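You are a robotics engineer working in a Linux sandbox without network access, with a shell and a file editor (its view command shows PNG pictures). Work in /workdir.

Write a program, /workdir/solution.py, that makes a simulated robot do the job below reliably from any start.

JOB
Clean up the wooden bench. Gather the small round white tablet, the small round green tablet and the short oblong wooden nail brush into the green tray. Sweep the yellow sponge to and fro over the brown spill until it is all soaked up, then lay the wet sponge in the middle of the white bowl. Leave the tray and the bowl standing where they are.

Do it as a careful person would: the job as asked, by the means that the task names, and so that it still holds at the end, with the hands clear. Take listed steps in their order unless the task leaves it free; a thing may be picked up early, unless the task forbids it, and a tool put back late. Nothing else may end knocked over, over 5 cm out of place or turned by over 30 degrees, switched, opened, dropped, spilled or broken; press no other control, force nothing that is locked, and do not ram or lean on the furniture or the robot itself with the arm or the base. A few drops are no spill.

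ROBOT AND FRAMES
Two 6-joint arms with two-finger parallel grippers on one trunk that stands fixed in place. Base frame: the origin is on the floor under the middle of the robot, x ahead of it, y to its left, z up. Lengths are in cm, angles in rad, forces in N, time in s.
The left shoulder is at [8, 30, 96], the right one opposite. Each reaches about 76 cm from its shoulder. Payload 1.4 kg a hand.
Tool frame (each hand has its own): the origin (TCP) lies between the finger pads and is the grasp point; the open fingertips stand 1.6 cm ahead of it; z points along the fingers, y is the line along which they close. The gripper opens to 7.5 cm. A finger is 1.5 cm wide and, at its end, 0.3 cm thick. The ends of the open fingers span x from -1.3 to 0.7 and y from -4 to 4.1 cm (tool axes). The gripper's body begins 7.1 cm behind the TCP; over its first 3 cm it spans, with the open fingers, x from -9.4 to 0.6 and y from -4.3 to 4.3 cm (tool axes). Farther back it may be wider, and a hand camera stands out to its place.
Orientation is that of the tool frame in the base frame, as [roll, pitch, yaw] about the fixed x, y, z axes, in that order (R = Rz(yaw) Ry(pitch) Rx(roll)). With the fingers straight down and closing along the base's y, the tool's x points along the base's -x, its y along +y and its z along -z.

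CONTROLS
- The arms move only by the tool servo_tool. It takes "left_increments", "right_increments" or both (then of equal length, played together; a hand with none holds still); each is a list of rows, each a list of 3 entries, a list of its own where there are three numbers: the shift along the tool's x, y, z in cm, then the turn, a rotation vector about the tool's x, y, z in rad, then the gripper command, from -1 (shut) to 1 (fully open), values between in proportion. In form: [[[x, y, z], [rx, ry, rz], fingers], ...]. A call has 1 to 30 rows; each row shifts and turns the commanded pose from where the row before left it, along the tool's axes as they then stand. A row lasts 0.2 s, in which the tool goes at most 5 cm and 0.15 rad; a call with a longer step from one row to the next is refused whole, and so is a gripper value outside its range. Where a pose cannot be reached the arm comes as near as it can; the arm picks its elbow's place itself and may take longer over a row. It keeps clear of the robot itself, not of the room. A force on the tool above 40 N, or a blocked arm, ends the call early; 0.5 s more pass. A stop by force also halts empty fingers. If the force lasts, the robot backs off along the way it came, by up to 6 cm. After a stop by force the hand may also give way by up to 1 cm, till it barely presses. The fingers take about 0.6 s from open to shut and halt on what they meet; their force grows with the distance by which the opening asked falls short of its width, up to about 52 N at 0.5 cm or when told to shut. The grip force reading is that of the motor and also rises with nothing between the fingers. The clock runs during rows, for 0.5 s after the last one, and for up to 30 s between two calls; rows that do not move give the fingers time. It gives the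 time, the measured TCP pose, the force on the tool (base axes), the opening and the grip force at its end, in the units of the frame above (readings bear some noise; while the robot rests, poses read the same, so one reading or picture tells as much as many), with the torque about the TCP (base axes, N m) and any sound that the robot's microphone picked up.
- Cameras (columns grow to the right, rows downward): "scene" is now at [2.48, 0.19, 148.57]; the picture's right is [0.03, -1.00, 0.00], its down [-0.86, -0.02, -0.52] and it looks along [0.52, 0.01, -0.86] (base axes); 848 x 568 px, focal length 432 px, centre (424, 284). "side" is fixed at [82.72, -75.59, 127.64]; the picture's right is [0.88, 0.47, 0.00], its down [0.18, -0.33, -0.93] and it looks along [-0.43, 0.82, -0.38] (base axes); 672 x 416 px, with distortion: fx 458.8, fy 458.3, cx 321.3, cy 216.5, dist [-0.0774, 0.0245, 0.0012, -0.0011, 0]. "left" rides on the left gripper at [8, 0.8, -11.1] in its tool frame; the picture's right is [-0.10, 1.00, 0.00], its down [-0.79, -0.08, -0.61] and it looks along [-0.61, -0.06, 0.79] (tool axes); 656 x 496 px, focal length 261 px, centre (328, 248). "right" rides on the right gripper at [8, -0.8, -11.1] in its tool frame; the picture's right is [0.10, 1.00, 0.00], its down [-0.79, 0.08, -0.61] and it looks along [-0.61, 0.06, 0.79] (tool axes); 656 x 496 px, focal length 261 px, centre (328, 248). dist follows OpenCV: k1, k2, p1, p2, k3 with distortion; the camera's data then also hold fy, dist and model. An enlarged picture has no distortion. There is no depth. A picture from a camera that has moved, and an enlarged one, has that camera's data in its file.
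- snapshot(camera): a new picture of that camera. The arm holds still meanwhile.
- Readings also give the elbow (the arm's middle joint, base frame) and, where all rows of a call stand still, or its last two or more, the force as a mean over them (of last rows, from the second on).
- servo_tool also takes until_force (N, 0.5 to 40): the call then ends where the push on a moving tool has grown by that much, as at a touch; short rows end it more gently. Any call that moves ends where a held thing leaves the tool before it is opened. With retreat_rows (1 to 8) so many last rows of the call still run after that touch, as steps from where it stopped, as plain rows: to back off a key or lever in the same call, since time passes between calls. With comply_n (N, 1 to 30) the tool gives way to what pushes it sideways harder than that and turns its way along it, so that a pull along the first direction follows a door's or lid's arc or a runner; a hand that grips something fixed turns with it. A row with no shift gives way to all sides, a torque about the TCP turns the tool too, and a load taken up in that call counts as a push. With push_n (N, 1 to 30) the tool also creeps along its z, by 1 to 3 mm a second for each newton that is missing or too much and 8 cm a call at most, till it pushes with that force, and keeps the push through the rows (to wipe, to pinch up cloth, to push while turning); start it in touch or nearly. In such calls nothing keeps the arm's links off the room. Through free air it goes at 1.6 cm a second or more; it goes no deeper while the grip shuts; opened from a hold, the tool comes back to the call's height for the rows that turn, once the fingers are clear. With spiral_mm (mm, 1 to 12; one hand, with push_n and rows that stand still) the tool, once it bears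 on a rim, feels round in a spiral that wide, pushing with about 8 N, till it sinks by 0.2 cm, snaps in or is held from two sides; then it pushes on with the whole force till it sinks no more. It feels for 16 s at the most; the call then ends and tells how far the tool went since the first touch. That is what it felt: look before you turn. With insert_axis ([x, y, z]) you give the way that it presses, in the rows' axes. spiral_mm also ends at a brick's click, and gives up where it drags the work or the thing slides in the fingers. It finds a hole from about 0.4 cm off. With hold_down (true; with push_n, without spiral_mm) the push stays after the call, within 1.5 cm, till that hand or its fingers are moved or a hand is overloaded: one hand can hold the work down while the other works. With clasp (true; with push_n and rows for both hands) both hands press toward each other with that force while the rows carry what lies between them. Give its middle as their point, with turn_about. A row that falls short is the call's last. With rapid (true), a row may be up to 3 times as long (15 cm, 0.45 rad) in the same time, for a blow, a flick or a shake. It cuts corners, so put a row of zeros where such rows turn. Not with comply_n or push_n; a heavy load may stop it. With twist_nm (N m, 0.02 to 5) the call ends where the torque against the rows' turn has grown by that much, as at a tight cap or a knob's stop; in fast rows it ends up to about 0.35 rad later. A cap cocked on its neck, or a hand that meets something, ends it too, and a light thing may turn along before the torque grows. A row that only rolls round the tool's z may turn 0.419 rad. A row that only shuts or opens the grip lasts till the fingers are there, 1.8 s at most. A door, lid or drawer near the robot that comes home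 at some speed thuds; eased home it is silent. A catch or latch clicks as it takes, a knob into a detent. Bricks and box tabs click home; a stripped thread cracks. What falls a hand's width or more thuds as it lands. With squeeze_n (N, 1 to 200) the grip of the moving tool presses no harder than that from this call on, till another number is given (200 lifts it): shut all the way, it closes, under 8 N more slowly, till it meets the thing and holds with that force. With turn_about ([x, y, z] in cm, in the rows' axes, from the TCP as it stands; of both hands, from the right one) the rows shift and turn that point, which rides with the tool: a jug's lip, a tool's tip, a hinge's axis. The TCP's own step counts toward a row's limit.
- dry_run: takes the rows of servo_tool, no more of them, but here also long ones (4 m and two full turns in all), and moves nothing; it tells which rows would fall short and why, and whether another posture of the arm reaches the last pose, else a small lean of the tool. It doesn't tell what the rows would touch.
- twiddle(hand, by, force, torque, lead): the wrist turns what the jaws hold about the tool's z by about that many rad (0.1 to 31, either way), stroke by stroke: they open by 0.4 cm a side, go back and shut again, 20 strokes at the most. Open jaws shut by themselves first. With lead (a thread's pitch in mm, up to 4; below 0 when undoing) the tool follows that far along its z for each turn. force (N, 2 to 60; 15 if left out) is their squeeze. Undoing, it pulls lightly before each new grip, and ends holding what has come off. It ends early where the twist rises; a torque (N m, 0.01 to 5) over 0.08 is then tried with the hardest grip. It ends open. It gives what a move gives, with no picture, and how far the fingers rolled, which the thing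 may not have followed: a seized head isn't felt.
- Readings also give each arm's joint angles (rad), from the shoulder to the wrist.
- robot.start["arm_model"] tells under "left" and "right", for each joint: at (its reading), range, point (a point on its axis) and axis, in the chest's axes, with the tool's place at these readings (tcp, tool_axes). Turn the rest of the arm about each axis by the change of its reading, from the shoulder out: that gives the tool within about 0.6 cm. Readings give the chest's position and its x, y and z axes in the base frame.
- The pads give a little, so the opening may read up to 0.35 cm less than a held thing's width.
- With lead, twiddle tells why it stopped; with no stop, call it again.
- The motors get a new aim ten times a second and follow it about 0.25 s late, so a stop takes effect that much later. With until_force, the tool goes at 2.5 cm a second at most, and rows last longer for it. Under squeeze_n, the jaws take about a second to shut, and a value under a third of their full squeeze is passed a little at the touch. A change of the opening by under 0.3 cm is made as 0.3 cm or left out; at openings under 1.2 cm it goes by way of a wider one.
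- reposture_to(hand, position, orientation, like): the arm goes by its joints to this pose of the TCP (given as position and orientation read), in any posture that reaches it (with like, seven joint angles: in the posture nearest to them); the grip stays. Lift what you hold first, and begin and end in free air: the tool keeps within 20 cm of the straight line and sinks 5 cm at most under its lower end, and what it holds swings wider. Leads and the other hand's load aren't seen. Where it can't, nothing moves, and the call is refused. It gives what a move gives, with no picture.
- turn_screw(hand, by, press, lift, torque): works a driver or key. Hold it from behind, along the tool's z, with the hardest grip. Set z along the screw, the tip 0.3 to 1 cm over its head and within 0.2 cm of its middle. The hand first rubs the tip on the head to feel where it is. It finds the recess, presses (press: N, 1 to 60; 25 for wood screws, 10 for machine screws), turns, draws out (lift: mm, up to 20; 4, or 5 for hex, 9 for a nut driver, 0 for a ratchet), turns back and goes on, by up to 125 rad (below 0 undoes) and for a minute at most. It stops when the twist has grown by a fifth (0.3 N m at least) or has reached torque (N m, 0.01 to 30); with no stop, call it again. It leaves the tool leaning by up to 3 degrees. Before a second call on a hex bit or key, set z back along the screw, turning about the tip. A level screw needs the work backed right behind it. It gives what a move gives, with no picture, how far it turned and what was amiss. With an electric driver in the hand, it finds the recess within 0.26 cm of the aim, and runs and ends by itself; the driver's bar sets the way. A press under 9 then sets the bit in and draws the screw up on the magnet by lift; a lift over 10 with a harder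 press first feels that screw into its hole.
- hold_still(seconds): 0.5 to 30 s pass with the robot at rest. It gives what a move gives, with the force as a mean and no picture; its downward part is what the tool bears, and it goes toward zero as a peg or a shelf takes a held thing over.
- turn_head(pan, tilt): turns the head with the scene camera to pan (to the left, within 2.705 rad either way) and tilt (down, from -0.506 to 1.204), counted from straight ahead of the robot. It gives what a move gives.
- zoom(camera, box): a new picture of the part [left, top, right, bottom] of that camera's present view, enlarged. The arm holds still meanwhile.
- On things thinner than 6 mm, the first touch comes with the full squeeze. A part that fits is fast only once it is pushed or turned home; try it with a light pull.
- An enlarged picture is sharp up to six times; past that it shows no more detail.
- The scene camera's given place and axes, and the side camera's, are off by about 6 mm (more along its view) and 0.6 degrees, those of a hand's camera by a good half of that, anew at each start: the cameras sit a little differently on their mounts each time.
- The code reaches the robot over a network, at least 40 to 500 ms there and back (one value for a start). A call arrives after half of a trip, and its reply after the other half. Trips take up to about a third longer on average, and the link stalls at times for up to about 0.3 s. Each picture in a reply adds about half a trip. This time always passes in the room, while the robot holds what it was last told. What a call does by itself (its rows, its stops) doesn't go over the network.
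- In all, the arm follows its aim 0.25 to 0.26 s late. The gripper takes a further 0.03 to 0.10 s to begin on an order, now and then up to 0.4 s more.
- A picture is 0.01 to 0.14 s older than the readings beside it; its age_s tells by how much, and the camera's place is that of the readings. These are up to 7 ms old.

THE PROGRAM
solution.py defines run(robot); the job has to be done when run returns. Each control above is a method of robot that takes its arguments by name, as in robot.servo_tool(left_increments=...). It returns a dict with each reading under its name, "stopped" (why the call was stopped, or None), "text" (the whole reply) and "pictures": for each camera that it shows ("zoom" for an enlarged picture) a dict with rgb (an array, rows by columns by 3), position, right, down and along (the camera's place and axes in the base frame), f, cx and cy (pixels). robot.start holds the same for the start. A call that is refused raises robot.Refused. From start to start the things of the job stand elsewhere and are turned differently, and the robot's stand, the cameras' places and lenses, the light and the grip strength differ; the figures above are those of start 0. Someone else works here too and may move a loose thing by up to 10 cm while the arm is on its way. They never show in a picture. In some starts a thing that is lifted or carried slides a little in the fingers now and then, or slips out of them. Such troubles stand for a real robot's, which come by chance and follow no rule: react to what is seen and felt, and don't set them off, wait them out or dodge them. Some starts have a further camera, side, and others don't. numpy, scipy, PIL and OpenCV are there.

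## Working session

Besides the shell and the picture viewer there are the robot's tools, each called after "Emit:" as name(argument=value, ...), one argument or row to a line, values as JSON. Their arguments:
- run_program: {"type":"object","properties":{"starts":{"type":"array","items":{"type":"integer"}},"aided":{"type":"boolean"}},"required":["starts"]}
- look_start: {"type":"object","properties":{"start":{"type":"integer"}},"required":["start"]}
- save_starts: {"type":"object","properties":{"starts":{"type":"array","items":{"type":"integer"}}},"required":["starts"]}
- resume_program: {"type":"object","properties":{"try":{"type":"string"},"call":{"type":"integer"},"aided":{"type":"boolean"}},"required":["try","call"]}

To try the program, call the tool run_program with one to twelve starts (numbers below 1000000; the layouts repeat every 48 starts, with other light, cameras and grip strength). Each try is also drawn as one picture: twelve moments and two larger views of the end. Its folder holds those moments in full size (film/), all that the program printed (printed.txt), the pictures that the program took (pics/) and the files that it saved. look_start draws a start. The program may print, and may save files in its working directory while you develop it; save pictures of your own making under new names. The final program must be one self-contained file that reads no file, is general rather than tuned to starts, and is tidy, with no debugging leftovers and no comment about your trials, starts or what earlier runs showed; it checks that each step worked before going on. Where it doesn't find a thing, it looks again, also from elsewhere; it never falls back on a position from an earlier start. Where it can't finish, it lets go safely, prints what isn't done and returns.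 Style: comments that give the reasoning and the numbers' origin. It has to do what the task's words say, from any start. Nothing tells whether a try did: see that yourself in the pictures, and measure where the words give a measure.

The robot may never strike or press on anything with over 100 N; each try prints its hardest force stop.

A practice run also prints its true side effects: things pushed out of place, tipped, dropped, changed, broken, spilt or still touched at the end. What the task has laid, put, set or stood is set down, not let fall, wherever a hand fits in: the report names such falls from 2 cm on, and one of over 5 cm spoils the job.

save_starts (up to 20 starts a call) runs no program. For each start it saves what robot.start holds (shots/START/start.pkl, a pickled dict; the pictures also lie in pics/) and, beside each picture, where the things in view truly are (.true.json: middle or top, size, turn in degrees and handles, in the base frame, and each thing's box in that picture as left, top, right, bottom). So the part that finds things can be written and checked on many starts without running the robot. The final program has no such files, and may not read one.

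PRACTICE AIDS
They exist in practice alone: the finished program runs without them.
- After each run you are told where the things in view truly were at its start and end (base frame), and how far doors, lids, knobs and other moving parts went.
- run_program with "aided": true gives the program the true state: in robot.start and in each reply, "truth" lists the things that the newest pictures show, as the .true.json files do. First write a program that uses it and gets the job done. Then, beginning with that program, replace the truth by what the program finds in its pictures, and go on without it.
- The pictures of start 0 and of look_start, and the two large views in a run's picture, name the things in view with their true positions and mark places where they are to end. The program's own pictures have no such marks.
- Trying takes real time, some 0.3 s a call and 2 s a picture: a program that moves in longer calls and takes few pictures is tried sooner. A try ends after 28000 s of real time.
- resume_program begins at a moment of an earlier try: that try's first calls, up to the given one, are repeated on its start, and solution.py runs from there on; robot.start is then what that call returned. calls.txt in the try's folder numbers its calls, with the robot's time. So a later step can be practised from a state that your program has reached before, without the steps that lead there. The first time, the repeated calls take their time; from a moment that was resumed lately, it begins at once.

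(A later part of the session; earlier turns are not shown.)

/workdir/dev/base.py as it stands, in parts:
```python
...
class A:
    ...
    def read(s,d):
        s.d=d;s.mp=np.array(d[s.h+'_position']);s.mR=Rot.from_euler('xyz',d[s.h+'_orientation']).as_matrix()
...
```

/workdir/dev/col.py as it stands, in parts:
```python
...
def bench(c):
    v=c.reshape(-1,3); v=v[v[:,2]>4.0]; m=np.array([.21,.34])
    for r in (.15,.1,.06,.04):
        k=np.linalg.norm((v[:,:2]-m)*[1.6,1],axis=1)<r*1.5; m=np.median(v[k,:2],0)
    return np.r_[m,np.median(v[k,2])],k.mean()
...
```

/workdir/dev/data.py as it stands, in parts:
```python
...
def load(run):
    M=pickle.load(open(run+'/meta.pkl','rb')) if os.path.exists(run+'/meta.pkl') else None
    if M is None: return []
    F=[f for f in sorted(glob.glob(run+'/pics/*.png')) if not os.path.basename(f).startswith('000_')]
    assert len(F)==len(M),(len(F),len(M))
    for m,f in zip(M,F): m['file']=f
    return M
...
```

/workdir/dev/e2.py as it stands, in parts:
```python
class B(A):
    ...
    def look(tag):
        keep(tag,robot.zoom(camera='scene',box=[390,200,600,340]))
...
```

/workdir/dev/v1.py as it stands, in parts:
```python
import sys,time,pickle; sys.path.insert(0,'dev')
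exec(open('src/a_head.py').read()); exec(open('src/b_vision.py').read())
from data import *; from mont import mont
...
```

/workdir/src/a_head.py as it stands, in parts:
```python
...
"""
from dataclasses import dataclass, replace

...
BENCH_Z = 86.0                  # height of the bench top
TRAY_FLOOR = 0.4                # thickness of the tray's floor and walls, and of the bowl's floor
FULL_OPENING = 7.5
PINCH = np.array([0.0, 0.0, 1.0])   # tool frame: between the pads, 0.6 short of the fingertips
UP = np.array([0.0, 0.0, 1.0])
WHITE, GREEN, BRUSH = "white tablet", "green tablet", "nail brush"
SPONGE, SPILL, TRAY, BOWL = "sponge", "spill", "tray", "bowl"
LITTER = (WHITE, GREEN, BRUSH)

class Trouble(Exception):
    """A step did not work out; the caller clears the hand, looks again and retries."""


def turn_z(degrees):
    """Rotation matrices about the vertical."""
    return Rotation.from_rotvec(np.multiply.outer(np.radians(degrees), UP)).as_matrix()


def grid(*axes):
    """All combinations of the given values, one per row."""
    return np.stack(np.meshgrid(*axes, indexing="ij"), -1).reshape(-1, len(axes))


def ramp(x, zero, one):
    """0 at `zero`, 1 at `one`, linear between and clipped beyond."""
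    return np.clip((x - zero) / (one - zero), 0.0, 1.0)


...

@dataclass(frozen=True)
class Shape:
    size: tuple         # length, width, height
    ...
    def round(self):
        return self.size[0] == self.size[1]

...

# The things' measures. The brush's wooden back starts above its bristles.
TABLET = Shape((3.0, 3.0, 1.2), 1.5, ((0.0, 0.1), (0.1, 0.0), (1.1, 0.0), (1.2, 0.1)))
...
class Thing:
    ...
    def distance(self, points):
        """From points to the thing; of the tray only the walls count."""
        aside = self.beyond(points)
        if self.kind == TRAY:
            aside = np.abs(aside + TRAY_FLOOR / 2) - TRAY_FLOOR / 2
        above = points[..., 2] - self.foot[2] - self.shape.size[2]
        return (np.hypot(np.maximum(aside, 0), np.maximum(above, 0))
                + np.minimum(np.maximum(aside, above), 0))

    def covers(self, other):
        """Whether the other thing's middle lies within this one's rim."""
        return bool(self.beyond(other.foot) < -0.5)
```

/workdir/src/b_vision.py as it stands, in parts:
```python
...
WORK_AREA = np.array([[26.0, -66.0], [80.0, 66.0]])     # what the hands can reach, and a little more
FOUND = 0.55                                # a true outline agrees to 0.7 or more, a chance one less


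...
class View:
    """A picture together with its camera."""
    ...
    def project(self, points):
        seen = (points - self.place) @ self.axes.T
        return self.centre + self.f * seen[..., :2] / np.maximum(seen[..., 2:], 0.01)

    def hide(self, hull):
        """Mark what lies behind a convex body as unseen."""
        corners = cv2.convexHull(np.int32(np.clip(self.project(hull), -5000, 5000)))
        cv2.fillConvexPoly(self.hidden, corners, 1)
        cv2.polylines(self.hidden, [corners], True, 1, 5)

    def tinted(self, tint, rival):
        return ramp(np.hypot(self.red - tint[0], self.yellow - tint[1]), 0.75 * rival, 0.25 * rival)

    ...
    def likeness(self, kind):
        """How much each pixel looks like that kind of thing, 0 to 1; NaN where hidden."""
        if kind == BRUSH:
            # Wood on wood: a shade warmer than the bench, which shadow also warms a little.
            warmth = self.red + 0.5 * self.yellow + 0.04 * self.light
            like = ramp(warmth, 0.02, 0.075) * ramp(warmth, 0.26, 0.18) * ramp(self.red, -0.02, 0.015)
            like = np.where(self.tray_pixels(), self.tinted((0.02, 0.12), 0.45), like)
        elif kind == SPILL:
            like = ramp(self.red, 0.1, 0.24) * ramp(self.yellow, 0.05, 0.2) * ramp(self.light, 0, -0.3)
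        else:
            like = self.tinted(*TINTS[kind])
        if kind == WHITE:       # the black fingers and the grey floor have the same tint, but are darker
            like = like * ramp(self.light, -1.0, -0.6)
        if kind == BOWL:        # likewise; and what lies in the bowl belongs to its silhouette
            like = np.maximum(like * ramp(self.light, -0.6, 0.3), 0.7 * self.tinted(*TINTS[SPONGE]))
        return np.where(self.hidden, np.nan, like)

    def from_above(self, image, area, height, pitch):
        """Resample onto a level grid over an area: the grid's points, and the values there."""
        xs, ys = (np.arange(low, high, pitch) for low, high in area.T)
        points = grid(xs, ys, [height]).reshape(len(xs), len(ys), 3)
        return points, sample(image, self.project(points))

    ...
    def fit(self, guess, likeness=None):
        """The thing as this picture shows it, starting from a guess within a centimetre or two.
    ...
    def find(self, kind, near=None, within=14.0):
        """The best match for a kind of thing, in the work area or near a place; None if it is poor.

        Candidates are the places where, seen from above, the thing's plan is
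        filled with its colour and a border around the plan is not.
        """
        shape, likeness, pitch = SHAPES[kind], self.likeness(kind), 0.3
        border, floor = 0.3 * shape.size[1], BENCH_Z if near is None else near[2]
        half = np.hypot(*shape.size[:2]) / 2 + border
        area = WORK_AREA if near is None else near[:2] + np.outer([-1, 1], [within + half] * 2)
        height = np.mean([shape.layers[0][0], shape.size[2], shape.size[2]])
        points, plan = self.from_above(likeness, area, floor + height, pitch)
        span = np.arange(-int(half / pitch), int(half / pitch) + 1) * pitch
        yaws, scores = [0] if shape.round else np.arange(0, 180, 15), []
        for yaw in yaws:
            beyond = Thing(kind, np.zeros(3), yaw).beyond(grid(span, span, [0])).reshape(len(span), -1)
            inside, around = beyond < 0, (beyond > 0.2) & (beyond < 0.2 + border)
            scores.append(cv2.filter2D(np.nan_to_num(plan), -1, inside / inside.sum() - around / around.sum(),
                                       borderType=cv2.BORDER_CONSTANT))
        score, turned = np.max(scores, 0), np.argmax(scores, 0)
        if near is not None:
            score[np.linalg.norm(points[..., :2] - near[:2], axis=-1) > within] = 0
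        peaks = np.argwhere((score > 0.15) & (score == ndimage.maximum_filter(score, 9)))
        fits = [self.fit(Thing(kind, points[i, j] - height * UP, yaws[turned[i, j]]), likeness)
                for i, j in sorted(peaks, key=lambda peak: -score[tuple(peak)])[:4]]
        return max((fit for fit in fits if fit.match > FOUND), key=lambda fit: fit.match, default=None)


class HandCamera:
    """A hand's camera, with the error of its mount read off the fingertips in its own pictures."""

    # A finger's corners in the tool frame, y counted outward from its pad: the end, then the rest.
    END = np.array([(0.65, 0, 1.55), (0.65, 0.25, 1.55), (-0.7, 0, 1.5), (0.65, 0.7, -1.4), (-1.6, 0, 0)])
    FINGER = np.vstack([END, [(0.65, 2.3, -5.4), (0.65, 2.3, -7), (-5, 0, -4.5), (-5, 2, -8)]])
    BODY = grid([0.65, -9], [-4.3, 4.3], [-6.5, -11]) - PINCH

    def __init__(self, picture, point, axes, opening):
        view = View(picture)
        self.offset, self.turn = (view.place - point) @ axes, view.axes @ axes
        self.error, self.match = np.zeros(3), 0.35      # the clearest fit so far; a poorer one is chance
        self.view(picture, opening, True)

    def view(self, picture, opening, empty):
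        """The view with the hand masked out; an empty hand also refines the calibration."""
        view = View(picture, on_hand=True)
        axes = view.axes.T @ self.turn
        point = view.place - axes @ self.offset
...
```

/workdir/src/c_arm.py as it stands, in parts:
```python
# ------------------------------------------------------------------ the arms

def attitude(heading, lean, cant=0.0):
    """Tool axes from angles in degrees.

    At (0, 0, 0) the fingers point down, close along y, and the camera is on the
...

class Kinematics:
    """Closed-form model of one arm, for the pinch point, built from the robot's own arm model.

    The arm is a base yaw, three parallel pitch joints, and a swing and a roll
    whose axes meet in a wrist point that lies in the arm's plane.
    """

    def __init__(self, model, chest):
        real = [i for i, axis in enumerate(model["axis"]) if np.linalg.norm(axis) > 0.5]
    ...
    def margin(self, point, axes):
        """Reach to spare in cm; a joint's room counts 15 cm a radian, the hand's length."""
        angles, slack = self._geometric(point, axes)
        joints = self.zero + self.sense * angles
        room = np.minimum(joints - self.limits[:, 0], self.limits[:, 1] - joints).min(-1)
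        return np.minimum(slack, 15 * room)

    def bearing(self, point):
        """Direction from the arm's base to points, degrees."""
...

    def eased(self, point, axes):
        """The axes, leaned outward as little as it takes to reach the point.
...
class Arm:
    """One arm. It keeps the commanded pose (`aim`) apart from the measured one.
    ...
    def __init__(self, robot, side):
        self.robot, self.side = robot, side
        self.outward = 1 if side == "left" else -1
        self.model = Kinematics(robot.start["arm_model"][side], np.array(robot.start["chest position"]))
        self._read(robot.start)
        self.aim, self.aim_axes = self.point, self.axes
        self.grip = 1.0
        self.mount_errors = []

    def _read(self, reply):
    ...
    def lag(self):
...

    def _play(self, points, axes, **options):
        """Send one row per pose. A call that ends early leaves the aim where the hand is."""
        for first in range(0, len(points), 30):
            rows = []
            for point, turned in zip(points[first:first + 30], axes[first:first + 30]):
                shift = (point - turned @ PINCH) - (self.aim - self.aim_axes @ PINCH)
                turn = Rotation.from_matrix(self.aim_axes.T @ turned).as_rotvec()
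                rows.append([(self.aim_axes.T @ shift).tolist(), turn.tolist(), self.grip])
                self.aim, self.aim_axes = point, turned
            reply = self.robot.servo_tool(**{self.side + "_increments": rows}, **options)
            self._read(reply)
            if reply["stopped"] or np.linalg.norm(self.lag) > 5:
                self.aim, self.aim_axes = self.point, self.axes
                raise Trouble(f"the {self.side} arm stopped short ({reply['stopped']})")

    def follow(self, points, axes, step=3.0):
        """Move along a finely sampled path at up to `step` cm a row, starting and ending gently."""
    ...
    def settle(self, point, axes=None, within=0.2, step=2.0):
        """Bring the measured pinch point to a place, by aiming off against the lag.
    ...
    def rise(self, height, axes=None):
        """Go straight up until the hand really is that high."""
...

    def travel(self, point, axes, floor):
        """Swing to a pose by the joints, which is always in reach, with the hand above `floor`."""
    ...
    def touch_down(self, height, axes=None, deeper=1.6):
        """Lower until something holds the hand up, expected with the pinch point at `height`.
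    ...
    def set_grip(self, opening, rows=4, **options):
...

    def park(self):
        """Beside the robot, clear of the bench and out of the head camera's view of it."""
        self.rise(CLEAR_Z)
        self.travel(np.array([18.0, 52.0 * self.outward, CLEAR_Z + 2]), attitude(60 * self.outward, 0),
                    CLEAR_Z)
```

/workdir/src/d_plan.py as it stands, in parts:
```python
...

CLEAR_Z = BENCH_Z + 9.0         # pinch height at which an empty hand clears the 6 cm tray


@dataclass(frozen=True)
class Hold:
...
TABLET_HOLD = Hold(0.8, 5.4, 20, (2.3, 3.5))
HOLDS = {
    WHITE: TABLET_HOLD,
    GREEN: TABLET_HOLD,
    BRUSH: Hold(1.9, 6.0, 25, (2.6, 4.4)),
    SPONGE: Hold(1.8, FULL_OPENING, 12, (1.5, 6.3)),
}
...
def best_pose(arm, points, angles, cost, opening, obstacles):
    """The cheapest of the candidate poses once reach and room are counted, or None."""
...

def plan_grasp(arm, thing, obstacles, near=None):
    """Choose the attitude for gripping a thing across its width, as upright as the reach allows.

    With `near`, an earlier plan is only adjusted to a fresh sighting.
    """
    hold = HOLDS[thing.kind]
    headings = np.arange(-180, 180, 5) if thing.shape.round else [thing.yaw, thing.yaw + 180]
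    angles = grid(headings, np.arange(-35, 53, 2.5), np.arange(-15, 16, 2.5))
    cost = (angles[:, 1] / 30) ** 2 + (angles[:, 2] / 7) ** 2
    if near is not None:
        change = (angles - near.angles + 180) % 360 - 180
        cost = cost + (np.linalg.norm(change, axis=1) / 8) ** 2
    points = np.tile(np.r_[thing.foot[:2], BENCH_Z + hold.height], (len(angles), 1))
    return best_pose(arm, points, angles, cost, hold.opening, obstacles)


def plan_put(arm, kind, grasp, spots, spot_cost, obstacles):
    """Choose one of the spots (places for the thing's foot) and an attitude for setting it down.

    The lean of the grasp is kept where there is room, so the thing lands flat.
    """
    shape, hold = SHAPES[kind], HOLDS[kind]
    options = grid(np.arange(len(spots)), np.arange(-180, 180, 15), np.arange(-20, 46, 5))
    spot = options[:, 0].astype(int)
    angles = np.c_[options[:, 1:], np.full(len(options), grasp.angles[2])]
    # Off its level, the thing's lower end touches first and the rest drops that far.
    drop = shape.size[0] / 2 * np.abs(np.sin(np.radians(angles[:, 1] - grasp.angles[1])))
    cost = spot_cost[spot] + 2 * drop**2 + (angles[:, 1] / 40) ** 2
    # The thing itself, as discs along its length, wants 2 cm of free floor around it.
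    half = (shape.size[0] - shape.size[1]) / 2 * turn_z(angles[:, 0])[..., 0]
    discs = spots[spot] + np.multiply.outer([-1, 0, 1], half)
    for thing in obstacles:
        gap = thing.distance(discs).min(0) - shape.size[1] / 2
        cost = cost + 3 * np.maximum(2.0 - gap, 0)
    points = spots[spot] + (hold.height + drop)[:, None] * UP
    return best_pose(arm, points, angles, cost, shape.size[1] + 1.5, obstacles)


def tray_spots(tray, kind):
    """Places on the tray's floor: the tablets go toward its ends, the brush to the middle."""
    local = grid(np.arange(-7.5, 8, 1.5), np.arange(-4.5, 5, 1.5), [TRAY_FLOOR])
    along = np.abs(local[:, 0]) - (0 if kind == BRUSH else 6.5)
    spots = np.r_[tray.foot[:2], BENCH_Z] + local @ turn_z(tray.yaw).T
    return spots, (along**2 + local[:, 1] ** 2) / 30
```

View /workdir/dev/a.png

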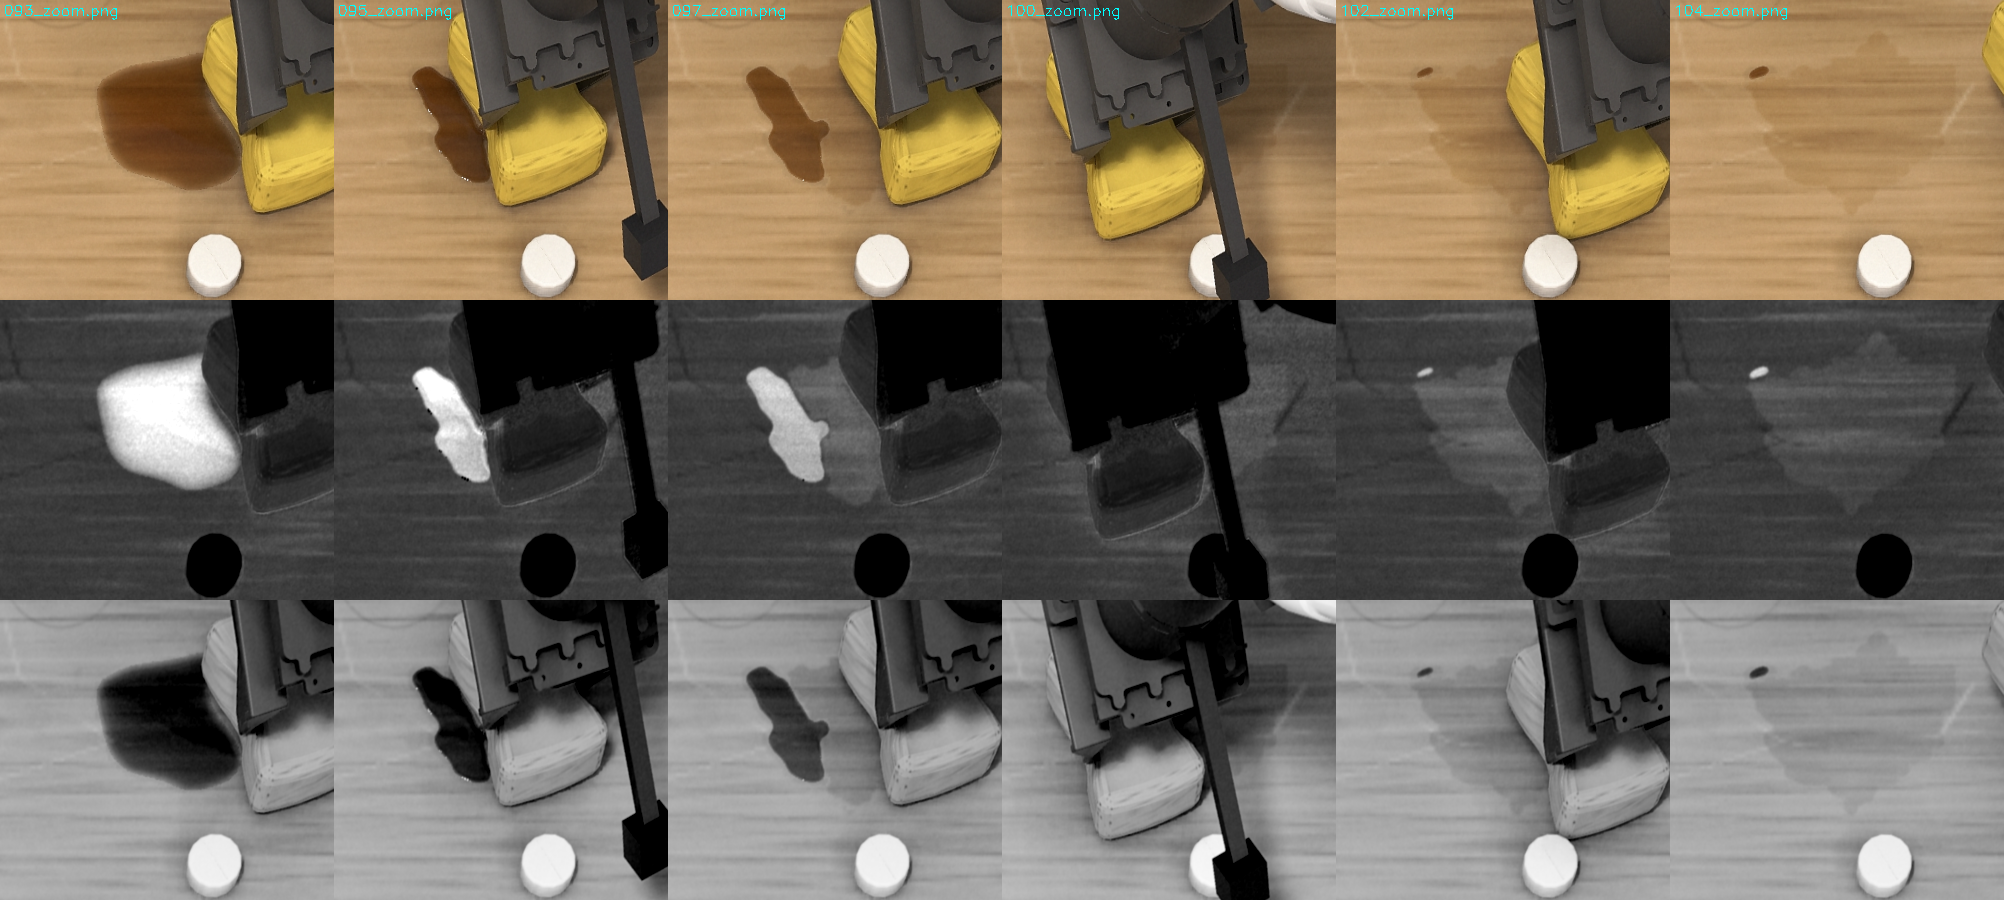

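```bash
cd /workdir && python - <<'EOF'
s=open('src/a_head.py').read()
a=s.index("# The things' measures."); b=s.index("@dataclass(frozen=True)\nclass Thing")
s=s[:a]+'''# The things' measures. White blooms by half a millimetre in the pictures, the brush's wooden
# back starts above its bristles, and of the bowl only the rim is white from outside.
SHAPES = {
    TRAY: Shape((26.0, 20.0, 6.0), 1.5, ((0.0, 0.8), (0.7, 0.2), (6.0, 0.1))),
    BOWL: Shape((14.0, 14.0, 4.6), 7.0, ((4.0, 0.1), (4.6, 0.0))),
    WHITE: Shape((3.0, 3.0, 1.2), 1.5, ((0.0, 0.05), (0.1, -0.05), (1.1, -0.05), (1.2, 0.05))),
    GREEN: Shape((3.0, 3.0, 1.2), 1.5, ((0.0, 0.1), (0.1, 0.0), (1.1, 0.0), (1.2, 0.1))),
    BRUSH: Shape((9.5, 3.6, 3.4), 1.1, ((1.5, 0.3), (1.9, 0.0), (2.9, 0.0), (3.4, 0.4))),
    SPONGE: Shape((9.5, 6.0, 3.4), 0.6, ((0.0, 0.4), (0.4, 0.0), (3.0, 0.0), (3.4, 0.4))),
}
# How high a thing lies in each container; the sponge's corners rest on the bowl's slope.
FLOOR = {TRAY: 0.4, BOWL: 1.1}


'''+s[b:]
s=s.replace("TRAY_FLOOR = 0.4                # thickness of the tray's floor and walls, and of the bowl's floor\n","")
s=s.replace("aside = np.abs(aside + TRAY_FLOOR / 2) - TRAY_FLOOR / 2","aside = np.abs(aside + FLOOR[TRAY] / 2) - FLOOR[TRAY] / 2      # walls as thick as the floor")
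s=s.replace('''class Trouble(Exception):''','''class Trouble(Exception):''')
s=s.replace('''def ramp(x, zero, one):''','''def apart(a, b):
    """Distance between places, seen from above."""
    return np.linalg.norm((a - b)[..., :2], axis=-1)


def ramp(x, zero, one):''')
open('src/a_head.py','w').write(s)

s=open('src/b_vision.py').read()
s=s.replace('''FOUND = 0.55                                # a true outline agrees to 0.7 or more, a chance one less
''','''# The edge strength all round that a sighting needs. Chance outlines score up to 0.6 for a
# small white disc and under 0.4 for the larger shapes; the brush and the bowl contrast least.
NEEDED = {WHITE: 0.7, GREEN: 0.65, BRUSH: 0.5, SPONGE: 0.5, TRAY: 0.45, BOWL: 0.42}
''')
s=s.replace("like = ramp(self.red, 0.1, 0.24) * ramp(self.yellow, 0.05, 0.2) * ramp(self.light, 0, -0.3)",
"# Even a drop is redder by 0.2; the damp mark that wiping leaves, by only 0.05.\n            like = ramp(self.red, 0.08, 0.18) * ramp(self.yellow, 0.05, 0.15) * ramp(self.light, 0, -0.3)")
a=s.index("        span = np.arange(-int(half"); b=s.index("class HandCamera")
s=s[:a]+'''        span = np.arange(-int(half / pitch), int(half / pitch) + 1) * pitch
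        layers = np.dstack([np.nan_to_num(plan), ~np.isnan(plan)])

        def mean(region):
            total, seen = np.moveaxis(cv2.filter2D(layers, -1, region / region.sum()), -1, 0)
            return total / np.maximum(seen, 0.4)

        yaws, scores = [0] if shape.round else np.arange(0, 180, 15), []
        for yaw in yaws:
            beyond = Thing(kind, np.zeros(3), yaw).beyond(grid(span, span, [0])).reshape(len(span), -1)
            scores.append(mean(beyond < 0) - mean((beyond > 0.2) & (beyond < 0.2 + border)))
        score, turned = np.max(scores, 0), np.argmax(scores, 0)
        if near is not None:
            score[apart(points, near.foot) > within] = 0
        peaks = np.argwhere((score > 0.15) & (score == ndimage.maximum_filter(score, 9)))
        guesses = [Thing(kind, points[i, j] - height * UP, yaws[turned[i, j]])
                   for i, j in sorted(peaks, key=lambda peak: -score[tuple(peak)])[:5]]
        fits = [self.fit(guess, likeness) for guess in guesses + ([near] if near else [])]
        return max((fit for fit in fits if fit.match > NEEDED[kind]), key=lambda fit: fit.match, default=None)

    def puddles(self, area):
        """The patches of liquid in an area, largest first, each as its points on a 2 mm grid."""
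        points, wet = self.from_above(self.likeness(SPILL), area, BENCH_Z, 0.2)
        labels, count = ndimage.label(ndimage.binary_opening(wet > 0.5, np.ones((2, 2))))
        return sorted((points[labels == label + 1] for label in range(count)), key=len, reverse=True)

    def bare_spots(self, room):
        """Places, 2 cm apart, with that much bare and dry bench top all round."""
        points, bare = self.from_above(self.tinted((0, 0), 0.25), WORK_AREA, BENCH_Z, 0.5)
        clear = 0.5 * ndimage.distance_transform_edt(np.pad(bare > 0.5, 1))[1:-1, 1:-1]
        return points[::4, ::4][clear[::4, ::4] > room]


'''+s[b:]
s=s.replace('''"""The best match for a kind of thing, in the work area or near a place; None if it is poor.''','''"""The best match for a kind of thing, anywhere or near an earlier sighting; None if poor.''')
s=s.replace("BENCH_Z if near is None else near[2]","BENCH_Z if near is None else near.foot[2]").replace("near[:2] + np.outer","near.foot[:2] + np.outer")
open('src/b_vision.py','w').write(s)

s=open('src/c_arm.py').read()
s=s.replace("        self.mount_errors = []\n","        self.camera = HandCamera(robot.start[\"pictures\"][side], self.point, self.axes, self.opening)\n")
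s=s.replace('''    def _play(self''','''    def look(self, empty=True):
        picture = self.robot.snapshot(camera=self.side)["pictures"][self.side]
        return self.camera.view(picture, self.opening, empty)

    def _play(self''')
a=s.index("        self.rise(CLEAR_Z)\n        self.travel(np.array([18.0")
s=s[:a]+'''        place = np.array([18.0, 52.0 * self.outward, CLEAR_Z + 2])
        if apart(self.aim, place) > 1:
            self.rise(CLEAR_Z)
            self.travel(place, attitude(60 * self.outward, 0), CLEAR_Z)


'''
s=s.replace("# ------------------------------------------------------------------ the arms\n","# ------------------------------------------------------------------ the arms\n\nCLEAR_Z = BENCH_Z + 9.0         # pinch height at which an empty hand clears the 6 cm tray\n\n")
open('src/c_arm.py','w').write(s)

s=open('src/d_plan.py').read()
s=s.replace("CLEAR_Z = BENCH_Z + 9.0         # pinch height at which an empty hand clears the 6 cm tray\n\n\n","")
a=s.index("def plan_grasp"); b=s.index("def plan_put")
s=s[:a]+'''def plan_grasp(arm, thing, obstacles, failed, least_lean=None):
    """Choose the attitude for gripping a thing across its width, as upright as the reach allows.

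    Attitudes that have `failed` cost extra, so that a retry comes in another way.
    """
    hold = HOLDS[thing.kind]
    headings = np.arange(-180, 180, 5) if thing.shape.round else [thing.yaw, thing.yaw + 180]
    angles = grid(headings, np.arange(-35, 53, 2.5), np.arange(-15, 16, 2.5))
    cost = (angles[:, 1] / 30) ** 2 + (angles[:, 2] / 7) ** 2
    if least_lean is not None:
        cost += (np.maximum(least_lean - angles[:, 1], 0) / 4) ** 2
    for plan in failed:
        cost += 0.5 * ramp(np.linalg.norm((angles - plan.angles + 180) % 360 - 180, axis=1), 20, 0)
    points = np.tile(thing.foot + hold.height * UP, (len(angles), 1))
    return best_pose(arm, points, angles, cost, hold.opening, obstacles)


'''+s[b:]
a=s.index("def tray_spots")
s=s[:a]+'''def tray_spots(tray, kind, eye):
    """Places on the tray's floor, and what each costs.

    The tablets go toward its ends and the brush to the middle, where possible
    not behind the near wall as seen from the `eye`, so that they can be checked.
    """
    local = grid(np.arange(-7.5, 8, 1.5), np.arange(-4.5, 5, 1.5), [FLOOR[TRAY]])
    along = np.abs(local[:, 0]) - (0 if kind == BRUSH else 6.5)
    spots = tray.foot + local @ turn_z(tray.yaw).T
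    at_rim = spots + (eye - spots) * (tray.shape.size[2] - 1) / (eye[2] - BENCH_Z)
    return spots, (along**2 + local[:, 1] ** 2) / 30 + 0.5 * np.maximum(tray.beyond(at_rim) + 2.5, 0)


def wipe_strokes(wet, yaw):
    """Places for the sponge's middle that take it to and fro over these points, in lanes.

    It sweeps across its width, the way the fingers hold it best. Lanes and strokes
    overshoot the wet points by about 3 cm: the errors of camera and arm, and the lag.
    """
    turn = turn_z(yaw)
    low, high = (wet @ turn).min(0), (wet @ turn).max(0)
    middle = (low + high) / 2
    aside = max((high - low)[0] / 2 + 3 - SHAPES[SPONGE].size[0] / 2, 1.0)
    ends = [min(low[1] - 0.5, middle[1] - 3), max(high[1] + 1.0, middle[1] + 3)]
    return np.array([[middle[0] + lane * aside, end, BENCH_Z]
                     for lane in (0, 1, -1, 0) for end in 2 * ends + ends[:1]]) @ turn.T


def wiping_lean(arm, wet, yaw):
    """The least lean with which the arm reaches all its strokes, with a centimetre to spare."""
    strokes = wipe_strokes(wet, yaw) + HOLDS[SPONGE].height * UP
    leans = np.arange(0, 46, 2.5)
    return next((lean for lean in leans if arm.model.margin(strokes, attitude(yaw, lean)).min() > 1), leans[-1])


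'''
open('src/d_plan.py','w').write(s)
EOF
cat > src/e_job.py <<'EOF'
# ------------------------------------------------------------------- the job

ATTEMPTS = 6            # at each thing, before it is left undone
MOVED = 4.5             # head and hand camera differ by up to 3.5 cm; more means that it was moved
MIDDLE = 1.6            # the sponge counts as in the bowl's middle within this
PUDDLE = 200            # grid points, 8 cm2: no other brown thing on the bench is as large


@dataclass(frozen=True)
class Load:
    """What a hand holds, and the pose it was taken in."""
    arm: Arm
    kind: str
    grasp: Plan


class Job:
    """Looks at the bench, does the next thing that is not yet done, and looks again."""

    def __init__(self, robot):
        self.robot = robot
        self.left, self.right = self.arms = Arm(robot, "left"), Arm(robot, "right")
        self.things = {}            # as of the last survey
        self.overview = None        # that survey's first view
        self.spill = None           # its points as first seen
        self.dry = False
        self.load = None
        self.tried = {kind: [] for kind in HOLDS}
        self.misses = dict.fromkeys([*SHAPES, SPILL], 0)

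    # Looking

    def head_view(self):
        return View(self.robot.snapshot(camera="scene")["pictures"]["scene"])

    def close_view(self, wide, area):
        """An enlargement of an area of the bench, given the head's present view."""
        pixels = wide.project(grid(*area.T, [BENCH_Z]))
        size = np.array(wide.hidden.shape[::-1])
        box = np.r_[np.clip(pixels.min(0), 0, size - 40), np.clip(pixels.max(0), 40, size)]
        return View(self.robot.zoom(camera="scene", box=box.astype(int).tolist())["pictures"]["zoom"])

    def views(self):
        """Ever more searching looks: the whole bench, enlarged, sideways, then from the hands."""
        yield self.overview
        for y in (0, 35, -35):
            yield self.close_view(self.overview, np.array([[28, y - 30], [78, y + 30]]))
        for pan in (0.5, -0.5):
            self.robot.turn_head(pan=pan, tilt=1.05)
            yield self.head_view()
        for arm in self.arms:
            for x, y, heading in ((42, 50, -10), (46, 30, 0), (42, 4, 10), (40, 4, -50)):
                arm.travel(np.array([x, y * arm.outward, CLEAR_Z + 8]), attitude(heading * arm.outward, 15),
                           CLEAR_Z + 5)
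                yield arm.look()
            arm.park()

    def home(self):
        """Both hands beside the robot, and the head facing the bench."""
        for arm in self.arms:
            arm.park()
        self.robot.turn_head(pan=0.05, tilt=0.9)

    def survey(self):
        """Find everything afresh. A thing that two full searches missed is not searched for again."""
        self.home()
        self.overview, self.things = self.head_view(), {}
        for view in self.views():
            for kind in SHAPES:
                if kind not in self.things and (thing := view.find(kind)):
                    self.things[kind] = self.grounded(thing, view)
            if self.spill is None:
                self.spill = next((patch for patch in view.puddles(WORK_AREA) if len(patch) > PUDDLE), None)
            missing = [kind for kind in SHAPES if kind not in self.things] + [SPILL] * (self.spill is None)
            if all(self.misses[kind] >= 2 for kind in missing):
                break
        for kind in missing:
            self.misses[kind] += 1
        if view is not self.overview:
            self.home()

    def grounded(self, thing, view):
        """The sighting at the height of what it lies on; the head's line of sight then shifts it."""
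        floor = max([0.0] + [FLOOR[kind] for kind in FLOOR if thing.kind in HOLDS and self.holds(kind, thing)])
        thing = replace(thing, foot=np.r_[thing.foot[:2], BENCH_Z + floor])
        return view.fit(thing) if floor and not view.on_hand else thing

    def holds(self, container, thing):
        return thing is not None and container in self.things and self.things[container].covers(thing)

    def others(self, kind):
        return [thing for thing in self.things.values() if thing.kind != kind]

    def leftovers(self):
        """The points at and around the spill that are still wet."""
        area = np.array([self.spill.min(0) - 4, self.spill.max(0) + 4])[:, :2]
        view = self.close_view(self.overview, area + [[-3], [3]])
        for thing in self.others(SPONGE):
            view.hide(thing.hull())
        return np.vstack([np.empty((0, 3))] + view.puddles(area))

    # Taking and setting down

    def sight(self, arm, expected):
        """The thing in the hand's camera; if it is not about where expected, start over."""
        thing = arm.look().find(expected.kind, expected)
        if thing is None or apart(thing.foot, expected.foot) > MOVED:
            raise Trouble(f"the {expected.kind} is not where it was")
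        turned = 0 if thing.shape.round else (thing.yaw - expected.yaw + 90) % 180 - 90
        if abs(turned) > 20:
            raise Trouble(f"the {expected.kind} has been turned")
        return replace(thing, yaw=expected.yaw + turned)

    def check_hold(self):
        low, high = HOLDS[self.load.kind].widths
        if not low < self.load.arm.opening < high:
            raise Trouble(f"the {self.load.kind} is not in the fingers")

    def pick(self, arm, thing, plan):
        """Close in on a thing in stages, aiming anew at each, then grip it and check the grip."""
        kind, hold = thing.kind, HOLDS[thing.kind]
        self.tried[kind].append(plan)
        first_yaw = thing.yaw
        arm.set_grip(hold.opening, rows=0)
        arm.travel(np.r_[plan.point[:2], CLEAR_Z], plan.axes, CLEAR_Z)
        # The fingertips stop 1.5 cm over the thing for the second look, and again for the correction.
        for _ in range(2):
            thing = self.sight(arm, thing)
            plan = replace(plan, point=thing.foot + hold.height * UP)
            axes = turn_z(thing.yaw - first_yaw) @ plan.axes
            arm.settle(thing.foot + (thing.shape.size[2] + 2.2) * UP, axes)
        if thing.shape.round:
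            self.straddle(arm, thing, axes)
        else:
            arm.settle(plan.point, axes, step=1.0)
        self.load = Load(arm, kind, replace(plan, point=arm.point, angles=angles_of(arm.axes)))
        arm.set_grip(0, rows=5, squeeze_n=hold.squeeze)
        self.check_hold()

    def straddle(self, arm, tablet, axes):
        """Stand the fingertips on the bench beside a tablet, with its middle between the pads."""
        for _ in range(3):
            arm.touch_down(tablet.foot[2] + TABLET_HOLD.height, axes)
            tablet = self.sight(arm, tablet)
            along, across, high = (arm.point - tablet.foot) @ turn_z(angles_of(arm.axes)[0])
            # The pads are 1.4 cm wide, and the tips have to be lower than the tablet's top.
            if abs(along) < 0.55 and abs(across) < 1.0 and high < 1.6:
                return
            arm.rise(tablet.foot[2] + 3.0, axes)
            arm.settle(tablet.foot + 3.0 * UP, axes)
        raise Trouble(f"the fingers do not get down beside the {tablet.kind}")

    def carry(self, plan):
        """Lift the load till it clears the tray by 2.5 cm, and swing it over a planned pose."""
        arm, height = self.load.arm, CLEAR_Z - 0.5 + HOLDS[self.load.kind].height
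        arm.rise(height)
        self.check_hold()
        arm.travel(np.r_[plan.point[:2], height + 0.5], plan.axes, CLEAR_Z - 0.5)
        self.check_hold()

    def set_down(self, point, axes):
        """Lower the load until it is borne, then open just enough and go straight up."""
        arm, shape = self.load.arm, SHAPES[self.load.kind]
        arm.settle(np.r_[point[:2], arm.point[2]], axes, within=0.5)
        arm.settle(point + 2.2 * UP, axes, within=0.4)
        if not arm.touch_down(point[2] + 0.7, axes, deeper=3.0):
            raise Trouble(f"nothing bears the {self.load.kind}")
        self.load = None
        arm.set_grip(shape.size[1] + 1.3)
        arm.rise(CLEAR_Z)

    def let_go(self):
        """After trouble: put back what is still held where it was taken, and clear the hands."""
        if self.load:
            arm, grasp = self.load.arm, self.load.grasp
            try:
                self.check_hold()
                if apart(arm.point, grasp.point) > 3:
                    self.carry(grasp)
                self.set_down(grasp.point, grasp.axes)
            except Trouble:
                self.load = None
                arm.set_grip(HOLDS[SPONGE].opening)
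        for arm in self.arms:
            arm.rise(CLEAR_Z)

    # The steps

    def gather(self, kind):
        """Into the tray; if that hand reaches it badly, the other first brings it nearer."""
        thing, tray, others = self.things[kind], self.things[TRAY], self.others(kind)
        near, far = self.arms if tray.foot[1] > 0 else self.arms[::-1]
        plans = {arm: plan_grasp(arm, thing, others, self.tried[kind]) for arm in self.arms}
        costs = {arm: plan.cost + 4 * (arm is far) for arm, plan in plans.items() if plan}
        if not costs:
            self.tried[kind].append(None)
            raise Trouble(f"the {kind} is out of reach")
        arm = min(costs, key=costs.get)
        self.pick(arm, thing, plans[arm])
        for _ in range(3):
            if arm is near:
                spots, cost = tray_spots(tray, kind, self.overview.place)
            else:
                spots = self.overview.bare_spots(thing.shape.size[0] / 2 + 2.5)
                cost = (apart(spots, np.r_[near.model.base, 0]) / 25) ** 2
            plan = plan_put(arm, kind, self.load.grasp, spots, cost, others)
            if plan is None:
                break
            self.carry(plan)
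            # The arm hides part of the tray now, so failing to see it is no sign that it moved.
            seen = self.head_view().find(TRAY, tray)
            if seen is None or apart(seen.foot, tray.foot) < 2:
                return self.set_down(plan.point, plan.axes)
            tray = self.things[TRAY] = seen
            others = self.others(kind)
        raise Trouble(f"no place to set the {kind} down")

    def wipe(self, wet, press):
        """Sweep the held sponge to and fro over the wet points, aiming `press` cm into the bench."""
        arm, grasp = self.load.arm, self.load.grasp
        yaw = arm.model.bearing(wet.mean(0)) / 2        # half-way between the arm's line and square on
        axes = attitude(yaw, *grasp.angles[1:])
        strokes = wipe_strokes(wet, yaw)
        # Shorten the strokes that would take the sponge to within 1.5 cm of another thing.
        for _ in range(20):
            for stroke in strokes:
                hull = Thing(SPONGE, stroke, yaw).hull()
                if any(thing.beyond(hull).min() < 1.5 for thing in self.others(SPONGE)):
                    stroke += 0.1 * (wet.mean(0) - stroke)
        height = BENCH_Z + HOLDS[SPONGE].height
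        if apart(arm.point, strokes[0]) > 9 or self.holds(BOWL, self.things[SPONGE]):
            self.carry(replace(grasp, point=strokes[0], angles=angles_of(axes)))
        else:
            arm.rise(grasp.point[2] + 2)
        arm.settle(np.r_[strokes[0, :2], height + 3], axes, within=0.5)
        if not arm.touch_down(height + 1, axes, deeper=3.5):
            raise Trouble("the sponge does not meet the bench")
        level = arm.point[2] - press
        corners = np.vstack([arm.aim, strokes + (level - BENCH_Z) * UP])
        points = np.vstack([np.linspace(a, b, 6)[1:] for a, b in zip(corners, corners[1:])])
        arm.follow(points, np.array([arm.model.eased(point, axes) for point in points]), step=2.0)
        self.check_hold()
        arm.rise(height + 3)

    def wipe_and_stow(self):
        """Wipe until the bench shows no liquid, then lay the sponge in the middle of the bowl."""
        sponge, bowl, others = self.things[SPONGE], self.things[BOWL], self.others(SPONGE)
        arm = self.right if bowl.foot[1] < 0 else self.left
        lean = wiping_lean(arm, self.spill, arm.model.bearing(self.spill.mean(0)) / 2)
        plan = plan_grasp(arm, sponge, others, self.tried[SPONGE], lean)
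        if plan is None:
            self.tried[SPONGE].append(None)
            raise Trouble("the sponge is out of reach")
        self.pick(arm, sponge, plan)
        others = [thing for thing in others if thing.kind != BOWL]
        put = plan_put(arm, SPONGE, self.load.grasp, bowl.foot[None] + FLOOR[BOWL] * UP, np.zeros(1), others)
        if put is None:
            raise Trouble("the bowl is out of reach")
        wet = self.spill
        for press in (0.8, 1.2, 1.6, 2.0):
            if self.dry:
                break
            self.wipe(wet, press)
            self.carry(put)         # which also takes the hand out of the head's view of the spill
            wet = self.leftovers()
            self.dry = not len(wet)
        if apart(arm.point, put.point) > 3:
            self.carry(put)
        for _ in range(2):
            # Both as the hand sees them, since the sponge may have shifted in the fingers.
            view = arm.look(empty=False)
            held = view.fit(Thing(SPONGE, arm.point - HOLDS[SPONGE].height * UP, angles_of(arm.axes)[0]))
            view.hide(held.hull())
            bowl = view.find(BOWL, bowl)
            if bowl is None:
                raise Trouble("the bowl is not where it was")
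            offset = arm.point - held.foot if held.match > 0.4 else HOLDS[SPONGE].height * UP
            target = bowl.foot + FLOOR[BOWL] * UP + offset
            if apart(target, arm.point) < 3:
                break
            arm.settle(np.r_[target[:2], arm.point[2]], put.axes, within=0.5)
        self.set_down(target, put.axes)

    # Keeping track

    def undone(self):
        """What the last survey leaves to do: a description for each kind of thing concerned."""
        tasks = {kind: f"the {kind} is not in the tray"
                 for kind in LITTER if not self.holds(TRAY, self.things.get(kind))}
        sponge, bowl = self.things.get(SPONGE), self.things.get(BOWL)
        if not self.dry:
            tasks[SPONGE] = "the spill is not all soaked up"
        elif not sponge or not bowl or apart(sponge.foot, bowl.foot) > MIDDLE:
            tasks[SPONGE] = "the sponge is not in the middle of the bowl"
        return tasks

    def advance(self):
        """Survey the bench and do the next step; False when there is none that can be done."""
        self.survey()
        self.dry = self.dry and not len(self.leftovers())
        seen = {*self.things, *[SPILL] * (self.spill is not None)}
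        for kind in self.undone():
            missing = {kind, *((BOWL, SPILL) if kind == SPONGE else (TRAY,))} - seen
            if any(self.misses[lost] < 2 for lost in missing):
                return True
            if not missing and len(self.tried[kind]) < ATTEMPTS:
                self.wipe_and_stow() if kind == SPONGE else self.gather(kind)
                return True
        return False


def run(robot):
    job = Job(robot)
    for _ in range(5 * ATTEMPTS):
        try:
            if not job.advance():
                break
        except (Trouble, robot.Refused) as trouble:
            print(f"Starting over, as {trouble}.")
            with suppress(Trouble, robot.Refused):
                job.let_go()
    for task in job.undone().values():
        print(f"Not done: {task}.")
EOF
python - <<'EOF'
s=open('/workdir/src/a_head.py').read()
s=s.replace("from dataclasses import","from contextlib import suppress\nfrom dataclasses import")
open('/workdir/src/a_head.py','w').write(s)
s=open('/workdir/src/c_arm.py').read()
s=s.replace('''class Kinematics:''','''def angles_of(axes):
    """The heading, lean and cant of tool axes."""
    return Rotation.from_matrix(axes @ np.diag([-1.0, 1.0, -1.0])).as_euler("ZYX", degrees=True) * [1, -1, 1]


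class Kinematics:''')
open('/workdir/src/c_arm.py','w').write(s)
s=open('/workdir/src/d_plan.py').read()
s=s.replace("    for plan in failed:\n","    for plan in filter(None, failed):\n")
open('/workdir/src/d_plan.py','w').write(s)
EOF
cat > dev/trace.py <<'EOF'


# ---- development tracing (not part of the final program)
import functools, traceback
np.set_printoptions(precision=2, suppress=True, linewidth=200)
_log = open("log.txt", "w")
_print = print
def log(*a): _print(*a, file=_log, flush=True)
def print(*a): log("PRINT", *a); _print(*a)
def _f(x):
    if isinstance(x, Thing): return "%s%s yaw %.0f m %.2f" % (x.kind[:5], x.foot, x.yaw, x.match)
    if isinstance(x, Plan): return "plan%s %s cost %.2f crowd %.2f" % (x.point, x.angles, x.cost, x.crowding)
    if isinstance(x, Arm): return x.side
    if isinstance(x, np.ndarray): return str(x) if x.size <= 3 else ("axes%s" % angles_of(x).round() if x.shape == (3, 3) else "array%s" % (x.shape,))
    if isinstance(x, float): return "%.2f" % x
    return str(x)[:30]
def _wrap(cls, name, indent, after=None):
    fn = getattr(cls, name)
    @functools.wraps(fn)
    def w(self, *a, **k):
        if cls is Job and after is None: log(indent + name, *map(_f, a))
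        r = fn(self, *a, **k)
        if after: log(indent + name, *map(_f, a), "->", _f(r), after(self))
        return r
    setattr(cls, name, w)
for n in ("gather", "pick", "carry", "set_down", "wipe", "wipe_and_stow", "let_go", "straddle"): _wrap(Job, n, "")
_wrap(Job, "survey", "", lambda s: "\n   " + "\n   ".join(map(_f, s.things.values())) + "\n   spill %s" % (None if s.spill is None else (len(s.spill), s.spill.min(0), s.spill.max(0)),))
_wrap(Job, "leftovers", "", lambda s: "")
_st = lambda s: "at %s lag %s ang %s w %.2f t %.0f" % (s.point, s.lag, angles_of(s.axes).round(), s.opening, _T[0])
for n in ("settle", "touch_down", "set_grip", "travel", "rise"): _wrap(Arm, n, "    ", _st)
_find = View.find
def _tf(self, kind, near=None, **k):
    r = _find(self, kind, near, **k)
    if near is not None or r is None: log("  find", kind, "hand" if self.on_hand else "head", "->", _f(r))
    return r
View.find = _tf
_T = [0]
_read = Arm._read
def _tr(self, reply): _T[0] = reply.get("time_s", 0); _read(self, reply)
Arm._read = _tr
_run = run
def run(robot):
    try: _run(robot)
    except Exception: log(traceback.format_exc()); raise
EOF
cat > dev/build.sh <<'EOF'
#!/bin/bash
cd /workdir
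cat src/a_head.py src/b_vision.py src/c_arm.py src/d_plan.py src/e_job.py > solution.py
if [ "$1" != final ]; then cat dev/trace.py >> solution.py; fi
python -m py_compile solution.py && wc -l solution.py
EOF
chmod +x dev/build.sh; dev/build.sh; rm -rf __pycache__
```

```text
1120 solution.py
```

Emit:
run_program(
  starts=[0,7],
)

```text
start 0: the program ran to its end; ended at 185 s after 116 calls; force stops 0; side effects: none; picture: runs/006_start0/film.png
truly, at the start (base frame, cm): descaling tablet middle [43.9, -10.4, 86.6], turned 32.0 degrees; peg tray top [51.2, 34.5, 86.4], turned 74.0 degrees; toilet tablet middle [62.8, -2.6, 86.6], turned -179.0 degrees; nail brush middle [46.5, 15.6, 87.7], turned 4.0 degrees; cleaning sponge middle [57.0, -20.0, 87.7]; manicure bowl top [50.4, -34.7, 86.4], turned 91.0 degrees; manicure bowl middle [50.4, -34.7, 88.3], turned 91.0 degrees; peg tray middle [51.2, 34.5, 89.0], turned 74.0 degrees; right bench top drawer middle [58.8, -18.0, 73.6], slid to 0.0 (shut 0.0, open 34.3); right bench second drawer middle [58.7, -18.0, 59.3], slid to 0.0 (shut 0.0, open 34.3); bench cupboard right door middle [41.9, 27.1, 45.8], turned to 0.0 degrees (shut 0.0, open 100.0); wax spatula middle [75.0, 23.5, 86.1], turned -94.0 degrees
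truly, at the end (base frame, cm): descaling tablet middle [50.1, 28.4, 87.0], turned 74.0 degrees; peg tray top [51.3, 34.5, 86.4], turned 74.0 degrees; toilet tablet middle [54.0, 39.6, 87.0], turned -148.0 degrees; nail brush middle [52.0, 34.0, 88.1], turned -18.0 degrees; cleaning sponge middle [50.5, -34.9, 88.8]; manicure bowl top [50.4, -34.7, 86.4], turned 91.0 degrees; manicure bowl middle [50.4, -34.7, 88.3], turned 91.0 degrees; peg tray middle [51.3, 34.5, 89.0], turned 74.0 degrees
truly, parts that move: right bench top drawer slides from 0 (shut) to 343 (open) mm: 0 at the start, 0 to 0 on the way, 0 at the end; right bench second drawer slides from 0 (shut) to 343 (open) mm: 0 at the start, 0 to 0 on the way, 0 at the end; bench cupboard right door turns from 0 (shut) to 100 (open) degrees: 0 at the start, 0 to 0 on the way, 0 at the end; wax warmer dial turns from 0 (shut) to 180 (open) degrees: 0 at the start, 0 to 0 on the way, 0 at the end; brush washer button button slides from 0 (shut) to 3 (open) mm: -0 at the start, -0 to -0 on the way, -0 at the end; hair dryer slide switch slides from 0 (shut) to 24 (open) mm: 0 at the start, 0 to 0 on the way, 0 at the end

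start 7: the program ran to its end; ended at 195 s after 126 calls; force stops 0; side effects: none; picture: runs/006_start7/film.png
truly, at the start (base frame, cm): descaling tablet middle [37.1, -3.1, 86.6], turned -143.0 degrees; toilet tablet middle [38.1, 7.1, 86.6], turned -172.0 degrees; nail brush middle [52.4, 0.1, 87.7], turned -9.0 degrees; cleaning sponge middle [52.0, -20.0, 87.7]; manicure bowl top [50.2, -35.5, 86.4], turned -90.0 degrees; manicure bowl middle [50.2, -35.5, 88.3], turned -90.0 degrees; peg tray middle [45.8, 39.5, 89.0], turned 126.0 degrees; right bench top drawer middle [53.8, -18.0, 73.6], slid to 0.0 (shut 0.0, open 34.3); right bench second drawer middle [53.7, -18.0, 59.3], slid to 0.0 (shut 0.0, open 34.3); wax spatula middle [70.0, 23.5, 86.1], turned -94.0 degrees; bench cupboard right door middle [36.9, 27.1, 45.8], turned to 0.0 degrees (shut 0.0, open 100.0); rinsing beaker middle [71.0, 38.0, 91.0], turned -90.0 degrees; blush brush middle [73.9, 15.6, 87.4], turned -85.0 degrees; curd soap bar middle [74.5, -32.0, 87.3], turned -86.0 degrees
truly, at the end (base frame, cm): descaling tablet middle [42.1, 43.8, 87.0], turned -80.0 degrees; peg tray top [45.7, 39.8, 86.4], turned 126.0 degrees; toilet tablet middle [49.0, 33.9, 87.0], turned -110.0 degrees; nail brush middle [45.4, 38.7, 88.1], turned 33.0 degrees; cleaning sponge middle [50.2, -35.6, 88.8]; manicure bowl top [50.2, -35.5, 86.4], turned -90.0 degrees; peg tray middle [45.7, 39.8, 89.0], turned 126.0 degrees; manicure bowl middle [50.2, -35.5, 88.3], turned -90.0 degrees
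truly, parts that move: right bench top drawer slides from 0 (shut) to 343 (open) mm: 0 at the start, 0 to 0 on the way, 0 at the end; right bench second drawer slides from 0 (shut) to 343 (open) mm: 0 at the start, 0 to 0 on the way, 0 at the end; bench cupboard right door turns from 0 (shut) to 100 (open) degrees: 0 at the start, 0 to 0 on the way, 0 at the end; wax warmer dial turns from 0 (shut) to 180 (open) degrees: 0 at the start, 0 to 0 on the way, 0 at the end; hair dryer slide switch slides from 0 (shut) to 24 (open) mm: 0 at the start, 0 to 0 on the way, 0 at the end
```

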